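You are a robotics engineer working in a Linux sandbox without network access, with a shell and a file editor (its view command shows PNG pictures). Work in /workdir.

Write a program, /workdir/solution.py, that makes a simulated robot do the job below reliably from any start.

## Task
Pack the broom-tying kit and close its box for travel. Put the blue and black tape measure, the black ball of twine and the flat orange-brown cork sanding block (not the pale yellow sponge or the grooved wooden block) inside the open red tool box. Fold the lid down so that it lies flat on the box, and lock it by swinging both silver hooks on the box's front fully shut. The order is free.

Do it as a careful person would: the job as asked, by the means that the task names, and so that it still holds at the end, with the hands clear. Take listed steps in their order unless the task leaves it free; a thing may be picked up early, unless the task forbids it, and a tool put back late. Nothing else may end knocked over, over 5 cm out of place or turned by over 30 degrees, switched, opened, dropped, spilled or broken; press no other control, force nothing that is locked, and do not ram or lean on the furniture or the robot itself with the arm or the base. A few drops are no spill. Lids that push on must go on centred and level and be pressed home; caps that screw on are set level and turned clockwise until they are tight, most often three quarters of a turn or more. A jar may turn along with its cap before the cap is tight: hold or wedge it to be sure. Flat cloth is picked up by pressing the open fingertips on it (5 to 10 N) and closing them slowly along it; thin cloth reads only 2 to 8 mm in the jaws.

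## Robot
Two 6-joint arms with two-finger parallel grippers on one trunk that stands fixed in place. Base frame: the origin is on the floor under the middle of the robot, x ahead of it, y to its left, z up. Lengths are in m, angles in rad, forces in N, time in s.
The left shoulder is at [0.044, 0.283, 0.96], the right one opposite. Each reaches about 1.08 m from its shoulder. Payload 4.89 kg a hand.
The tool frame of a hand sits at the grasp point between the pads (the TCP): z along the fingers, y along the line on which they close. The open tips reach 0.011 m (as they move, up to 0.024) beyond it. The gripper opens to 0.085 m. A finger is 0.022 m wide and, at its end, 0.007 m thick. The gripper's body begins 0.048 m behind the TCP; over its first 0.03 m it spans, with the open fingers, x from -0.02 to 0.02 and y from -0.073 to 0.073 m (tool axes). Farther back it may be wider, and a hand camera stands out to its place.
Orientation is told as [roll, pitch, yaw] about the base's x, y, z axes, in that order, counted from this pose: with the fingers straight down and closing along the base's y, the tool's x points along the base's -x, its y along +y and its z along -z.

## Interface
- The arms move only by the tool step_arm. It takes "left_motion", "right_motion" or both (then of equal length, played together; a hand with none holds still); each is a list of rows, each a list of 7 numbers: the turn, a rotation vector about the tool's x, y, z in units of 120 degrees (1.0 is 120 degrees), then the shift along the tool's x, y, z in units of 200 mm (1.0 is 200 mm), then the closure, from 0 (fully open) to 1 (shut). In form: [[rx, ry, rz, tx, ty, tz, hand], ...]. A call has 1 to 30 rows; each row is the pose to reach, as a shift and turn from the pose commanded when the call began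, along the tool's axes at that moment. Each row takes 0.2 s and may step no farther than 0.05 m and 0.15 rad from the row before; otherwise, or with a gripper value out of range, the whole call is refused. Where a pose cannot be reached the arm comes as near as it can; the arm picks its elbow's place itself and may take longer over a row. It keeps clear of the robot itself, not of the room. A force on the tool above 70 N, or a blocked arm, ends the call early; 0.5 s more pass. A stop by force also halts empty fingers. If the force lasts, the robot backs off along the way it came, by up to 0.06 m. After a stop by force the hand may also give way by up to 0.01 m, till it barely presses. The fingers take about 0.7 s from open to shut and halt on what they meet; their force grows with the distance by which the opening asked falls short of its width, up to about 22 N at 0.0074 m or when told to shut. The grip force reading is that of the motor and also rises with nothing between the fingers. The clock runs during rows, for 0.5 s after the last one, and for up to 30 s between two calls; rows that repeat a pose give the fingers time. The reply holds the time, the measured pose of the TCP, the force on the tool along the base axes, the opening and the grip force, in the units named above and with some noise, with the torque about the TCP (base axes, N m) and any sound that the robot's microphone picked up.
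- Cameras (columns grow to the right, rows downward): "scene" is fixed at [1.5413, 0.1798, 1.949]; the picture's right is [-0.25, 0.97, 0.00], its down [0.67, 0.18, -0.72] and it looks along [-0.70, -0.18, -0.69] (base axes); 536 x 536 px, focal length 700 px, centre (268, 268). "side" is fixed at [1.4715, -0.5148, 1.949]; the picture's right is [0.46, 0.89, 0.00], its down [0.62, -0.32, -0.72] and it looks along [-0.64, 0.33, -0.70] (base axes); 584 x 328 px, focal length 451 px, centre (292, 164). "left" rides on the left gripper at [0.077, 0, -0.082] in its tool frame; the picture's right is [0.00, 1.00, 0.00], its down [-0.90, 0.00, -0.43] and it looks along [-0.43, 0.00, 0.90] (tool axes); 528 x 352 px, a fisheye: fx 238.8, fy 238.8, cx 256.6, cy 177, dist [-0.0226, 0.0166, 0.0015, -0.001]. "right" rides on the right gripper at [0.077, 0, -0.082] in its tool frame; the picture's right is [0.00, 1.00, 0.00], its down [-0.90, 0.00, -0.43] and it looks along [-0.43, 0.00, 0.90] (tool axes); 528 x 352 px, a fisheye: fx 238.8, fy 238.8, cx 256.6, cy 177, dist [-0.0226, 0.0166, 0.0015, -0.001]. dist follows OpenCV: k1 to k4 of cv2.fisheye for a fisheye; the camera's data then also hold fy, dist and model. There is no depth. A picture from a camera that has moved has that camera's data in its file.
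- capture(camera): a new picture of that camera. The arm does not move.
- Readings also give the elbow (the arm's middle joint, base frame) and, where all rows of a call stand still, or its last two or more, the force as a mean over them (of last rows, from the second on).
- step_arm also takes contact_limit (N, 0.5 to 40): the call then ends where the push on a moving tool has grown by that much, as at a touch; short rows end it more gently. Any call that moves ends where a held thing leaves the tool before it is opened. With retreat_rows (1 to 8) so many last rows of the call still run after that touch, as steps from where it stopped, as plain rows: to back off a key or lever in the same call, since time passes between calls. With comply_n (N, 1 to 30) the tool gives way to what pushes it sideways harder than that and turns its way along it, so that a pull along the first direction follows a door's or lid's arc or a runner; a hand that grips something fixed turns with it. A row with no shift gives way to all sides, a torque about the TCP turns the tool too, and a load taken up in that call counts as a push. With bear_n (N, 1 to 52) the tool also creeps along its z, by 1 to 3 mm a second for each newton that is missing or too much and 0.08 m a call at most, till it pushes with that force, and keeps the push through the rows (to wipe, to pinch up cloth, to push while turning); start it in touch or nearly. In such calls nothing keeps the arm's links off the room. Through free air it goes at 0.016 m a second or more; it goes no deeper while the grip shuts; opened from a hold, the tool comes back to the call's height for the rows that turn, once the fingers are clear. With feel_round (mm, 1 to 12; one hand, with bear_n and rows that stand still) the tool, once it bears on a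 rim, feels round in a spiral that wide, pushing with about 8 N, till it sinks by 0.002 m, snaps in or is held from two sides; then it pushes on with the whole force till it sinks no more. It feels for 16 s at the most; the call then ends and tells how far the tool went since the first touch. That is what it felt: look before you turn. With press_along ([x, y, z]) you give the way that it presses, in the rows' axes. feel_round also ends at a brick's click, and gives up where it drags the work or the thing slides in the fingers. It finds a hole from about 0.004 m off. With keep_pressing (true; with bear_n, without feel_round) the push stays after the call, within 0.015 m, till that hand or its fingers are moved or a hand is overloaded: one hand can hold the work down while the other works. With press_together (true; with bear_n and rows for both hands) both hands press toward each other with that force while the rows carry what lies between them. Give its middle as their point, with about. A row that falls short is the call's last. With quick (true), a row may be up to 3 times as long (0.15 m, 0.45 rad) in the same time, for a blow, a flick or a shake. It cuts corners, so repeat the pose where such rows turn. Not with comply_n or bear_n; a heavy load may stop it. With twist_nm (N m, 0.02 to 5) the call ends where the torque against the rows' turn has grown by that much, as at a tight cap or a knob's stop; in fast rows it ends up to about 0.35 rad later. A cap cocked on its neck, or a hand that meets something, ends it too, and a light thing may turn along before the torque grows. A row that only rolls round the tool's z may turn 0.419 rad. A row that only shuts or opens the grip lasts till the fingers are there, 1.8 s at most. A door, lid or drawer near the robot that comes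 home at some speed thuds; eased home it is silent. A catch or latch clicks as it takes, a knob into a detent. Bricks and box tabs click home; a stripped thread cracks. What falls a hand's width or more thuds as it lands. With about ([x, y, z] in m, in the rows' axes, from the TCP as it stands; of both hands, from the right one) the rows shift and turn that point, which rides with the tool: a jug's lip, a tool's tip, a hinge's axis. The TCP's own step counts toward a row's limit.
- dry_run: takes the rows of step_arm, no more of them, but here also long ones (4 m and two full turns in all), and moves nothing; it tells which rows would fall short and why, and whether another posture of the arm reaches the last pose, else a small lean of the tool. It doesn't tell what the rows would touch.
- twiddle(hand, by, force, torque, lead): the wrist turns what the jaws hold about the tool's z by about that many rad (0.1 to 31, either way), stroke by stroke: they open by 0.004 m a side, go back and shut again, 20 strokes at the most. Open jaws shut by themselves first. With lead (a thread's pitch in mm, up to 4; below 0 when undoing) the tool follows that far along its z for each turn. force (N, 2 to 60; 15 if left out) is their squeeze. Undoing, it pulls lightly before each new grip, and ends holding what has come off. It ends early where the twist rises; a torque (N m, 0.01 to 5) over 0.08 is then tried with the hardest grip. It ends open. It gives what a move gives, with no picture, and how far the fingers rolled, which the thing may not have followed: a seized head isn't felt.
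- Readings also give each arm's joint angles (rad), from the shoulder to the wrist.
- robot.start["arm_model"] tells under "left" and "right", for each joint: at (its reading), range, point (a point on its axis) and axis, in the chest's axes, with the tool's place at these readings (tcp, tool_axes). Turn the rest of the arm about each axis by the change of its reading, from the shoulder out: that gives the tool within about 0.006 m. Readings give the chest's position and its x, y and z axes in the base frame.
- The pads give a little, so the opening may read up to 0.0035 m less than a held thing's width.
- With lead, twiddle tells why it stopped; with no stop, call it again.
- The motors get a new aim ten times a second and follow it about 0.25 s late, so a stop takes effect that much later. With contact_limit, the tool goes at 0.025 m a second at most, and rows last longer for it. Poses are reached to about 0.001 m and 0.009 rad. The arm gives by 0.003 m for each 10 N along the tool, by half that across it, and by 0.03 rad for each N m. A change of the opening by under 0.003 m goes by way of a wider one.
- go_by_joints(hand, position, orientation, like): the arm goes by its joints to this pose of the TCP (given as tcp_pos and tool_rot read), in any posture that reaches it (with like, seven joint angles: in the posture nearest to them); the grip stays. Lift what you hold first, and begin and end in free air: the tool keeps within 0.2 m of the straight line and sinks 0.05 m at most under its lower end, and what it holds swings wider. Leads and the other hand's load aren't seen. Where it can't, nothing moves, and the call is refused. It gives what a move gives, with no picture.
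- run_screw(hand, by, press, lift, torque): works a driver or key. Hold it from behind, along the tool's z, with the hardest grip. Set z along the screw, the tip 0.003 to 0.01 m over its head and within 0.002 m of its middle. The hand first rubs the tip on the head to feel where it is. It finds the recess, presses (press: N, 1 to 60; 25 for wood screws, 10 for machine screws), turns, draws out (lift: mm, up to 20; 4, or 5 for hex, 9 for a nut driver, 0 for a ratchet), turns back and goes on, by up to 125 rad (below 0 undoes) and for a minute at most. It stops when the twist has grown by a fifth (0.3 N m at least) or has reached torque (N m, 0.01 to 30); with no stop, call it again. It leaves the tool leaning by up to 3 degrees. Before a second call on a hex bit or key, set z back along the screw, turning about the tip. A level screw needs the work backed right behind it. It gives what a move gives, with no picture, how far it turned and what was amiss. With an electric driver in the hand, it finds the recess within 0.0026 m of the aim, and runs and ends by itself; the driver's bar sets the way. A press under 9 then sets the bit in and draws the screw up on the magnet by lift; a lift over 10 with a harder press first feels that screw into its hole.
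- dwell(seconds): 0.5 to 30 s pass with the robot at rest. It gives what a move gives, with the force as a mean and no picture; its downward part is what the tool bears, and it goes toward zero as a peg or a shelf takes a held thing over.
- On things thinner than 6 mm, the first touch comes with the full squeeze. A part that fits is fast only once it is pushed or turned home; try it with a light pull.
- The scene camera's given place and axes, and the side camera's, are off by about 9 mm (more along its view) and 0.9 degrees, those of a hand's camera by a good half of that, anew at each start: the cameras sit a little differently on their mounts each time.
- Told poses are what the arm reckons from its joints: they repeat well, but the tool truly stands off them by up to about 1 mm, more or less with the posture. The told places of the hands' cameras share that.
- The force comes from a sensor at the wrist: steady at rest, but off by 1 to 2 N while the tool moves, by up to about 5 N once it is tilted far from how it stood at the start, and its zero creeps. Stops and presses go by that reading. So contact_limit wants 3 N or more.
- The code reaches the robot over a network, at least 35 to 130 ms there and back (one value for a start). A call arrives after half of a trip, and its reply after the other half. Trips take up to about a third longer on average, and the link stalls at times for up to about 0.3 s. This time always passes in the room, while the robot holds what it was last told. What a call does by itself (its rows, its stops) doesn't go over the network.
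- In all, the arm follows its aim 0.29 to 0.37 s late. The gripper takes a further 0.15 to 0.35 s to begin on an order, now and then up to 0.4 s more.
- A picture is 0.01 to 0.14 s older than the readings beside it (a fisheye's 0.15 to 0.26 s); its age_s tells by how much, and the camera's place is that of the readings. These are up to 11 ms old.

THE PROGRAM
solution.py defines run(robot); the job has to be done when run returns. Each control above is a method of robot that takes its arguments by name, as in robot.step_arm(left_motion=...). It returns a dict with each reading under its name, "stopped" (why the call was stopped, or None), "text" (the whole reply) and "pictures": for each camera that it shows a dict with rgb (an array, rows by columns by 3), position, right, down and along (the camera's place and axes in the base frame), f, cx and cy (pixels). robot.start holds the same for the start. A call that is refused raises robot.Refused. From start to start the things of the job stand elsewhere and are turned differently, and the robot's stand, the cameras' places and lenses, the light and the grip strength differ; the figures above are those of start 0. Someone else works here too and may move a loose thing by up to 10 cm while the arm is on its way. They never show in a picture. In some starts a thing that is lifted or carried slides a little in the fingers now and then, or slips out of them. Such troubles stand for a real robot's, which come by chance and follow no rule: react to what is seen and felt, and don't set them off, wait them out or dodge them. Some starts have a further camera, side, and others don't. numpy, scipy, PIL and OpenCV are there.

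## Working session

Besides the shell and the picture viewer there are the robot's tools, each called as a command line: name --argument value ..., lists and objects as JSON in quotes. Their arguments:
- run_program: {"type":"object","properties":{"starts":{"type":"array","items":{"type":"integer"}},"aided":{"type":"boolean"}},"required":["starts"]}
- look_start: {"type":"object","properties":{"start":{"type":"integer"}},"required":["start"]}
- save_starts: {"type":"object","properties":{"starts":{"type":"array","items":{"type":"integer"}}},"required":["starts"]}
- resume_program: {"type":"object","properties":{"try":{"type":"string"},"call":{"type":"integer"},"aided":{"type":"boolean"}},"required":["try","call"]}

Start 0 reads:
clock: 0.0
left_tcp_pos: [0.5095, 0.2329, 1.2204]
left_tool_rot: [0.0, 0.0, 0.0]
left_ft_force: [0.0, 0.0, 0.0]
left_moment: [0.0, 0.0, 0.0]
left_grip_width: 0.0851
left_grasp_force: 0.0
left_joint angles: [0.115, -0.038, 0.0, 1.408, 1.37, 1.571, 0.115]
left_elbow: [0.043, 0.4152, 1.385]
right_tcp_pos: [0.4285, -0.2034, 1.2419]
right_tool_rot: [0.0, 0.002, 0.004]
right_ft_force: [0.0, 0.0, 0.0]
right_moment: [0.0, 0.0, 0.0]
right_grip_width: 0.0851
right_grasp_force: 0.0
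right_joint angles: [0.213, -0.168, 0.0, 1.466, 1.297, 1.571, 0.209]
right_elbow: [-0.011, -0.4283, 1.379]
chest position: [-0.0001, -0.0002, 0.96]
chest axes: [[1.0, -0.0002, 0.0], [0.0002, 1.0, 0.0], [0.0, 0.0, 1.0]]
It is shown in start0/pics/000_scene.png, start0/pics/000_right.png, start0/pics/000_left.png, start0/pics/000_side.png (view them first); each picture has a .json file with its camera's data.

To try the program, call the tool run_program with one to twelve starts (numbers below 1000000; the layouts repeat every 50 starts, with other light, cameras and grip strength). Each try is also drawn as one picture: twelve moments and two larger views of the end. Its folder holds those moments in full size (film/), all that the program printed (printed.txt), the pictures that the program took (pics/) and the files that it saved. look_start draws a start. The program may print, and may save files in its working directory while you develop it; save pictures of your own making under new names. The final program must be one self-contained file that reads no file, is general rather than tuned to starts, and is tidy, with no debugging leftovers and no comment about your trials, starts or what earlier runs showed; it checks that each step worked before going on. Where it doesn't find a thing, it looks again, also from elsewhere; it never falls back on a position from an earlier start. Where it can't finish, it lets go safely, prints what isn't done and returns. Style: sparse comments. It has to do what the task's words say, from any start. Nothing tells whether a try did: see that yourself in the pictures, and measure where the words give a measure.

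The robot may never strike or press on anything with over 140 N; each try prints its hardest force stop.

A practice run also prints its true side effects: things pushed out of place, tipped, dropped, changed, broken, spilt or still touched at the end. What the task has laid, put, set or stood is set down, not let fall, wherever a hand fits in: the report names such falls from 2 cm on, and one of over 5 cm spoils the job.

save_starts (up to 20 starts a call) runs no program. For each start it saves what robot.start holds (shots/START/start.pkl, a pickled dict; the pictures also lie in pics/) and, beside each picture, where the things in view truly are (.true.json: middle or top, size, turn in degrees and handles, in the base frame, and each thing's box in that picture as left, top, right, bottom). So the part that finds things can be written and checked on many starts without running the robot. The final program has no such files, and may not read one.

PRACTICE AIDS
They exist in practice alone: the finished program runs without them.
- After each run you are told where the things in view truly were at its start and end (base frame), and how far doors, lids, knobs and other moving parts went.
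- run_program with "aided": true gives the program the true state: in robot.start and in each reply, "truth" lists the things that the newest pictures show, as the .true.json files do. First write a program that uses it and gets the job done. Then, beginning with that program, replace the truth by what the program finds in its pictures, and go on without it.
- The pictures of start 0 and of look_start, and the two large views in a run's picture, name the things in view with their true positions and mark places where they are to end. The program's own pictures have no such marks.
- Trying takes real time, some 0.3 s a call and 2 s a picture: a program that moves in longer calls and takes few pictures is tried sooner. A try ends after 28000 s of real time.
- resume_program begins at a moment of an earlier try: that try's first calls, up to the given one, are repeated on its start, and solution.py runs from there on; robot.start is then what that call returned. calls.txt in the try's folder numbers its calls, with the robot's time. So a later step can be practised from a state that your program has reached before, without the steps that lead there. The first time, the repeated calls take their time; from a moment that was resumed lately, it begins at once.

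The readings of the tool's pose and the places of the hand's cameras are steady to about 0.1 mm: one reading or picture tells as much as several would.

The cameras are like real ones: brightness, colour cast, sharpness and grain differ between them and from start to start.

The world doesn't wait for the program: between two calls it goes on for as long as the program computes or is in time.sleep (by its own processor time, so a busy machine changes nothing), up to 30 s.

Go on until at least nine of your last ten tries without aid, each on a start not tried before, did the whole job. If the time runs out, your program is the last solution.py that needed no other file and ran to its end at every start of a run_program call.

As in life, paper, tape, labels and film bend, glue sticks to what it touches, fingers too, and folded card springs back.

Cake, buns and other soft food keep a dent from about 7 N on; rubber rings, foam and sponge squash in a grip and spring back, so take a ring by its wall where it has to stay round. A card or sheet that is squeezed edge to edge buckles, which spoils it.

```bash
cd /workdir; ls -laR . | head -50; cat start0/pics/*.json; nproc; free -g; python3 -c "import cv2, scipy, numpy; print(cv2.__version__, scipy.__version__, numpy.__version__)"; pip list 2>/dev/null
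```

```text
.:
total 16
drwxr-xr-x  4 agent agent 4096 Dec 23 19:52 .
drwxr-xr-x 22 root  root  4096 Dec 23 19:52 ..
drwxr-xr-x  2 agent agent 4096 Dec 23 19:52 pics
drwxr-xr-x  3 agent agent 4096 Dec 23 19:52 start0

./pics:
total 8
drwxr-xr-x 2 agent agent 4096 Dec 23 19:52 .
drwxr-xr-x 4 agent agent 4096 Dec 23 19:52 ..

./start0:
total 12
drwxr-xr-x 3 agent agent 4096 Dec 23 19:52 .
drwxr-xr-x 4 agent agent 4096 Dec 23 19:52 ..
drwxr-xr-x 2 agent agent 4096 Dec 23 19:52 pics

./start0/pics:
total 1180
drwxr-xr-x 2 agent agent   4096 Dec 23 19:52 .
drwxr-xr-x 3 agent agent   4096 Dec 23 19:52 ..
-rw-r--r-- 1 agent agent    272 Jan  1  1970 000_left.json
-rw-r--r-- 1 agent agent 248584 Jan  1  1970 000_left.png
-rw-r--r-- 1 agent agent    272 Jan  1  1970 000_right.json
-rw-r--r-- 1 agent agent 252088 Jan  1  1970 000_right.png
-rw-r--r-- 1 agent agent    196 Jan  1  1970 000_scene.json
-rw-r--r-- 1 agent agent 388261 Jan  1  1970 000_scene.png
-rw-r--r-- 1 agent agent    197 Jan  1  1970 000_side.json
-rw-r--r-- 1 agent agent 290211 Jan  1  1970 000_side.png
{"position": [0.4341, 0.2319, 1.3022], "right": [0.0009, 1.0, 0.0003], "down": [0.9026, -0.0009, 0.4305], "along": [0.4305, -0.0002, -0.9026], "f": 238.8, "cx": 256.6, "cy": 177.0, "fy": 238.8, "dist": [-0.0226, 0.0166, 0.0015, -0.001], "model": "fisheye", "age_s": 0.186}{"position": [0.351, -0.2031, 1.3243], "right": [-0.0022, 1.0, -0.0005], "down": [0.9033, 0.0022, 0.4289], "along": [0.4289, 0.0005, -0.9034], "f": 238.8, "cx": 256.6, "cy": 177.0, "fy": 238.8, "dist": [-0.0226, 0.0166, 0.0015, -0.001], "model": "fisheye", "age_s": 0.169}{"position": [1.5413, 0.1798, 1.949], "right": [-0.2524, 0.9676, 0.0], "down": [0.6712, 0.1751, -0.7203], "along": [-0.697, -0.1818, -0.6936], "f": 700.0, "cx": 268.0, "cy": 268.0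, "age_s": 0.044}{"position": [1.4715, -0.5148, 1.949], "right": [0.4574, 0.8893, 0.0], "down": [0.6182, -0.3179, -0.7189], "along": [-0.6393, 0.3288, -0.6951], "f": 450.6, "cx": 292.0, "cy": 164.0, "age_s": 0.056}2
               total        used        free      shared  buff/cache   available
Mem:               3           0           3           0           0           3
Swap:              0           0           0
4.12.0 1.16.1 2.3.5
```

View /workdir/start0/pics/000_scene.png

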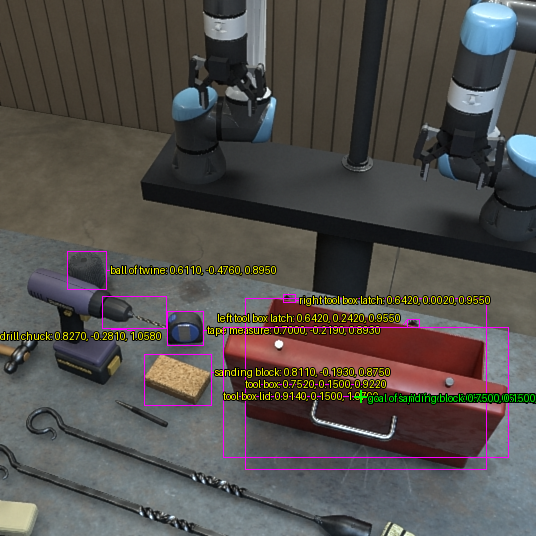

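View /workdir/start0/pics/000_right.png

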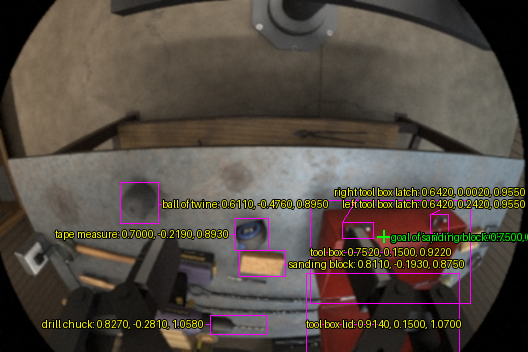

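View /workdir/start0/pics/000_left.png

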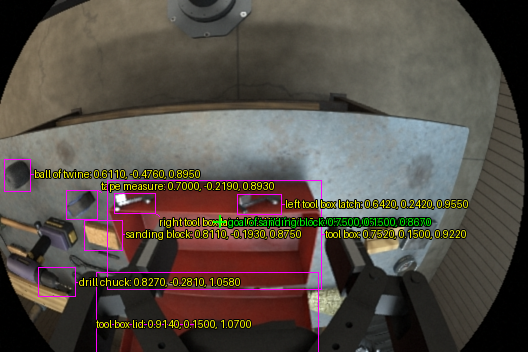

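View /workdir/start0/pics/000_side.png

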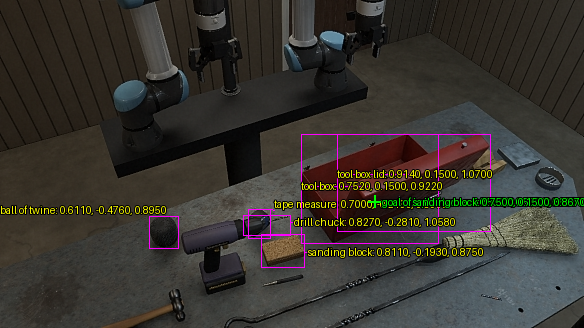

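save_starts --starts '[0,1,2,3,4,5,6,7,8,9,10,11,12,13,14,15,16,17,18,19]'

```text
shots/0: start.pkl, pics/000_scene.true.json, pics/000_right.true.json, pics/000_left.true.json, pics/000_side.true.json
shots/1: start.pkl, pics/000_scene.true.json, pics/000_right.true.json, pics/000_left.true.json, pics/000_side.true.json
shots/2: start.pkl, pics/000_scene.true.json, pics/000_right.true.json, pics/000_left.true.json, pics/000_side.true.json
shots/3: start.pkl, pics/000_scene.true.json, pics/000_right.true.json, pics/000_left.true.json, pics/000_side.true.json
shots/4: start.pkl, pics/000_scene.true.json, pics/000_right.true.json, pics/000_left.true.json, pics/000_side.true.json
shots/5: start.pkl, pics/000_scene.true.json, pics/000_right.true.json, pics/000_left.true.json, pics/000_side.true.json
shots/6: start.pkl, pics/000_scene.true.json, pics/000_right.true.json, pics/000_left.true.json, pics/000_side.true.json
shots/7: start.pkl, pics/000_scene.true.json, pics/000_right.true.json, pics/000_left.true.json, pics/000_side.true.json
shots/8: start.pkl, pics/000_scene.true.json, pics/000_right.true.json, pics/000_left.true.json, pics/000_side.true.json
shots/9: start.pkl, pics/000_scene.true.json, pics/000_right.true.json, pics/000_left.true.json, pics/000_side.true.json
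shots/10: start.pkl, pics/000_scene.true.json, pics/000_right.true.json, pics/000_left.true.json, pics/000_side.true.json
shots/11: start.pkl, pics/000_scene.true.json, pics/000_right.true.json, pics/000_left.true.json, pics/000_side.true.json
shots/12: start.pkl, pics/000_scene.true.json, pics/000_right.true.json, pics/000_left.true.json, pics/000_side.true.json
shots/13: start.pkl, pics/000_scene.true.json, pics/000_right.true.json, pics/000_left.true.json, pics/000_side.true.json
shots/14: start.pkl, pics/000_scene.true.json, pics/000_right.true.json, pics/000_left.true.json, pics/000_side.true.json
shots/15: start.pkl, pics/000_scene.true.json, pics/000_right.true.json, pics/000_left.true.json, pics/000_side.true.json
shots/16: start.pkl, pics/000_scene.true.json, pics/000_right.true.json, pics/000_left.true.json, pics/000_side.true.json
shots/17: start.pkl, pics/000_scene.true.json, pics/000_right.true.json, pics/000_left.true.json, pics/000_side.true.json
shots/18: start.pkl, pics/000_scene.true.json, pics/000_right.true.json, pics/000_left.true.json, pics/000_side.true.json
shots/19: start.pkl, pics/000_scene.true.json, pics/000_right.true.json, pics/000_left.true.json, pics/000_side.true.json
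```

```bash
cd /workdir; ls -R shots/0 shots/1; cat shots/0/pics/000_scene.true.json; echo; cat shots/0/pics/000_left.true.json; python3 -c "
import pickle
s=pickle.load(open('shots/0/start.pkl','rb'))
for k,v in s.items():
    if k=='pictures':
        for c,p in v.items(): print(c,{a:(b if a!='rgb' else b.shape) for a,b in p.items()})
    else: print(k,':',v)
"
```

```text
shots/0:
pics
start.pkl

shots/0/pics:
000_left.json
000_left.png
000_left.true.json
000_right.json
000_right.png
000_right.true.json
000_scene.json
000_scene.png
000_scene.true.json
000_side.json
000_side.png
000_side.true.json

shots/1:
pics
start.pkl

shots/1/pics:
000_left.json
000_left.png
000_left.true.json
000_right.json
000_right.png
000_right.true.json
000_scene.json
000_scene.png
000_scene.true.json
000_side.json
000_side.png
000_side.true.json
{"time_s": 0.0, "things": [{"name": "tape measure", "centre": [0.7, -0.219, 0.893], "size": [0.072, 0.032, 0.067], "yaw": -70.0, "tilt": 1, "foot_top_z": [0.86, 0.927], "box": [167, 311, 203, 345]}, {"name": "tool box", "centre": [0.752, 0.15, 0.922], "size": [0.4, 0.209, 0.124], "yaw": -90.0, "tilt": 0, "foot_top_z": [0.86, 0.984], "box": [245, 298, 486, 469]}, {"name": "ball of twine", "centre": [0.611, -0.476, 0.895], "size": [0.073, 0.073, 0.07], "yaw": 174.0, "tilt": 0, "foot_top_z": [0.86, 0.93], "box": [67, 251, 106, 289]}, {"name": "sanding block", "centre": [0.811, -0.193, 0.875], "size": [0.11, 0.062, 0.03], "yaw": -99.0, "tilt": 0, "foot_top_z": [0.86, 0.89], "box": [144, 354, 211, 405]}, {"name": "tool box lid", "centre": [0.914, 0.15, 1.07], "handles": [[0.955, 0.15, 1.058]], "moves": "turns", "axis": [0.0, 1.0, 0.0], "pivot": [0.852, 0.15, 0.98], "now": 105.0, "shut_open": [0.0, 105.0], "box": [223, 327, 508, 457]}, {"name": "left tool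 box latch", "centre": [0.642, 0.242, 0.955], "handles": [[0.632, 0.219, 0.963]], "moves": "turns", "axis": [1.0, 0.0, 0.0], "pivot": [0.644, 0.27, 0.945], "now": 60.0, "shut_open": [0.0, 60.0], "box": [407, 319, 419, 327]}, {"name": "right tool box latch", "centre": [0.642, 0.002, 0.955], "handles": [[0.632, -0.021, 0.963]], "moves": "turns", "axis": [1.0, 0.0, 0.0], "pivot": [0.644, 0.03, 0.945], "now": 60.0, "shut_open": [0.0, 60.0], "box": [283, 294, 295, 302]}, {"name": "drill chuck", "centre": [0.827, -0.281, 1.058], "moves": "turns", "axis": [0.14, 0.99, 0.0], "pivot": [0.824, -0.304, 1.058], "now": 0.0, "shut_open": [0.0, 360.0], "box": [102, 296, 166, 328]}]}
{"time_s": 0.0, "things": [{"name": "tape measure", "centre": [0.7, -0.219, 0.893], "size": [0.072, 0.032, 0.067], "yaw": -70.0, "tilt": 1, "foot_top_z": [0.86, 0.927], "box": [66, 190, 97, 219]}, {"name": "tool box", "centre": [0.752, 0.15, 0.922], "size": [0.4, 0.209, 0.124], "yaw": -90.0, "tilt": 0, "foot_top_z": [0.86, 0.984], "box": [107, 180, 321, 289]}, {"name": "ball of twine", "centre": [0.611, -0.476, 0.895], "size": [0.073, 0.073, 0.07], "yaw": 174.0, "tilt": 0, "foot_top_z": [0.86, 0.93], "box": [4, 159, 30, 191]}, {"name": "sanding block", "centre": [0.811, -0.193, 0.875], "size": [0.11, 0.062, 0.03], "yaw": -99.0, "tilt": 0, "foot_top_z": [0.86, 0.89], "box": [84, 220, 122, 250]}, {"name": "tool box lid", "centre": [0.914, 0.15, 1.07], "handles": [[0.955, 0.15, 1.058]], "moves": "turns", "axis": [0.0, 1.0, 0.0], "pivot": [0.852, 0.15, 0.98], "now": 105.0, "shut_open": [0.0, 105.0], "box": [96, 272, 318, 378]}, {"name": "left tool box latch", "centre": [0.642, 0.242, 0.955], "handles": [[0.632, 0.219, 0.963]], "moves": "turns", "axis": [1.0, 0.0, 0.0], "pivot": [0.644, 0.27, 0.945], "now": 60.0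, "shut_open": [0.0, 60.0], "box": [237, 194, 281, 214]}, {"name": "right tool box latch", "centre": [0.642, 0.002, 0.955], "handles": [[0.632, -0.021, 0.963]], "moves": "turns", "axis": [1.0, 0.0, 0.0], "pivot": [0.644, 0.03, 0.945], "now": 60.0, "shut_open": [0.0, 60.0], "box": [114, 193, 155, 213]}, {"name": "drill chuck", "centre": [0.827, -0.281, 1.058], "moves": "turns", "axis": [0.14, 0.99, 0.0], "pivot": [0.824, -0.304, 1.058], "now": 0.0, "shut_open": [0.0, 360.0], "box": [38, 267, 75, 296]}]}stopped : None
text : clock: 0.0
left_tcp_pos: [0.5095, 0.2329, 1.2204]
left_tool_rot: [0.0, 0.0, 0.0]
left_ft_force: [0.0, 0.0, 0.0]
left_moment: [0.0, 0.0, 0.0]
left_grip_width: 0.0851
left_grasp_force: 0.0
left_joint angles: [0.115, -0.038, 0.0, 1.408, 1.37, 1.571, 0.115]
left_elbow: [0.043, 0.4152, 1.385]
right_tcp_pos: [0.4285, -0.2034, 1.2419]
right_tool_rot: [0.0, 0.002, 0.004]
right_ft_force: [0.0, 0.0, 0.0]
right_moment: [0.0, 0.0, 0.0]
right_grip_width: 0.0851
right_grasp_force: 0.0
right_joint angles: [0.213, -0.168, 0.0, 1.466, 1.297, 1.571, 0.209]
right_elbow: [-0.011, -0.4283, 1.379]
chest position: [-0.0001, -0.0002, 0.96]
chest axes: [[1.0, -0.0002, 0.0], [0.0002, 1.0, 0.0], [0.0, 0.0, 1.0]]
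clock : 0.0
left_tcp_pos : [0.5095, 0.2329, 1.2204]
left_tool_rot : [0.0, 0.0, 0.0]
left_ft_force : [0.0, 0.0, 0.0]
left_moment : [0.0, 0.0, 0.0]
left_grip_width : 0.0851
left_grasp_force : 0.0
left_joint angles : [0.115, -0.038, 0.0, 1.408, 1.37, 1.571, 0.115]
left_elbow : [0.043, 0.4152, 1.385]
right_tcp_pos : [0.4285, -0.2034, 1.2419]
right_tool_rot : [0.0, 0.002, 0.004]
right_ft_force : [0.0, 0.0, 0.0]
right_moment : [0.0, 0.0, 0.0]
right_grip_width : 0.0851
right_grasp_force : 0.0
right_joint angles : [0.213, -0.168, 0.0, 1.466, 1.297, 1.571, 0.209]
right_elbow : [-0.011, -0.4283, 1.379]
chest position : [-0.0001, -0.0002, 0.96]
chest axes : [[1.0, -0.0002, 0.0], [0.0002, 1.0, 0.0], [0.0, 0.0, 1.0]]
scene {'position': array([1.5413, 0.1798, 1.949 ]), 'right': array([-0.2524,  0.9676,  0.    ]), 'down': array([ 0.6712,  0.1751, -0.7203]), 'along': array([-0.697 , -0.1818, -0.6936]), 'f': 700.0, 'cx': 268.0, 'cy': 268.0, 'age_s': 0.044, 'rgb': (536, 536, 3)}
right {'position': array([ 0.351 , -0.2031,  1.3243]), 'right': array([-2.2e-03,  1.0e+00, -5.0e-04]), 'down': array([0.9033, 0.0022, 0.4289]), 'along': array([ 4.289e-01,  5.000e-04, -9.034e-01]), 'f': 238.8, 'cx': 256.6, 'cy': 177.0, 'fy': 238.8, 'dist': array([-0.0226,  0.0166,  0.0015, -0.001 ]), 'model': 'fisheye', 'age_s': 0.169, 'rgb': (352, 528, 3)}
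left {'position': array([0.4341, 0.2319, 1.3022]), 'right': array([9.e-04, 1.e+00, 3.e-04]), 'down': array([ 9.026e-01, -9.000e-04,  4.305e-01]), 'along': array([ 4.305e-01, -2.000e-04, -9.026e-01]), 'f': 238.8, 'cx': 256.6, 'cy': 177.0, 'fy': 238.8, 'dist': array([-0.0226,  0.0166,  0.0015, -0.001 ]), 'model': 'fisheye', 'age_s': 0.186, 'rgb': (352, 528, 3)}
side {'position': array([ 1.4715, -0.5148,  1.949 ]), 'right': array([0.4574, 0.8893, 0.    ]), 'down': array([ 0.6182, -0.3179, -0.7189]), 'along': array([-0.6393,  0.3288, -0.6951]), 'f': 450.6, 'cx': 292.0, 'cy': 164.0, 'age_s': 0.056, 'rgb': (328, 584, 3)}
arm_model : {'left': {'at': [0.11484, -0.03787, 0.0, 1.40866, 1.37026, 1.57062, 0.11484], 'range': [[-2.96706, 2.96706], [-1.65806, 1.95477], [0.0, 0.0], [0.03491, 2.86234], [-1.15192, 4.76475], [-2.96706, 2.96706], [-3.05433, 3.05433]], 'point': [[0.06, 0.42, 0.0], [0.0442, 0.2829, 0.0], [0.0442, 0.2829, 0.0], [0.0432, 0.4149, 0.4247], [0.4249, 0.3708, 0.5025], [0.4103, 0.2447, 0.5025], [0.5096, 0.2332, 0.4025]], 'axis': [[0.0, 0.0, -1.0], [0.1146, 0.9934, 0.0], [0.0, 0.0, 0.0], [0.1146, 0.9934, 0.0], [-0.1146, -0.9934, 0.0], [0.9934, -0.1146, -0.0007], [0.0007, 0.0001, 1.0]], 'slides': [False, False, False, False, False, False, False], 'tcp': [0.5095, 0.2332, 0.2604], 'tool_axes': [[-1.0, 0.0, 0.0007], [0.0, 1.0, -0.0001], [-0.0007, -0.0001, -1.0]]}, 'right': {'at': [0.21258, -0.16808, 0.0, 1.4666, 1.29591, 1.57097, 0.20944], 'range': [[-2.96706, 2.96706], [-1.65806, 1.95477], [0.0, 0.0], [0.03491, 2.86234], [-1.15192, 4.76475], [-2.96706, 2.96706], [-3.05433, 3.05433]], 'point': [[0.06, -0.42, 0.0], [0.0309, -0.2851, 0.0], [0.0309, -0.2851, 0.0], [-0.011, -0.4282, 0.419], [0.3581, -0.3485, 0.5244], [0.3313, -0.2244, 0.5244], [0.4288, -0.2033, 0.4242]], 'axis':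 [[0.0, 0.0, 1.0], [-0.211, 0.9775, 0.0], [0.0, 0.0, 0.0], [-0.211, 0.9775, 0.0], [0.211, -0.9775, 0.0], [-0.9775, -0.211, 0.0026], [-0.0025, -0.0006, -1.0]], 'slides': [False, False, False, False, False, False, False], 'tcp': [0.4284, -0.2034, 0.2821], 'tool_axes': [[-1.0, -0.0032, 0.0025], [-0.0032, 1.0, -0.0006], [-0.0025, -0.0006, -1.0]]}}
```

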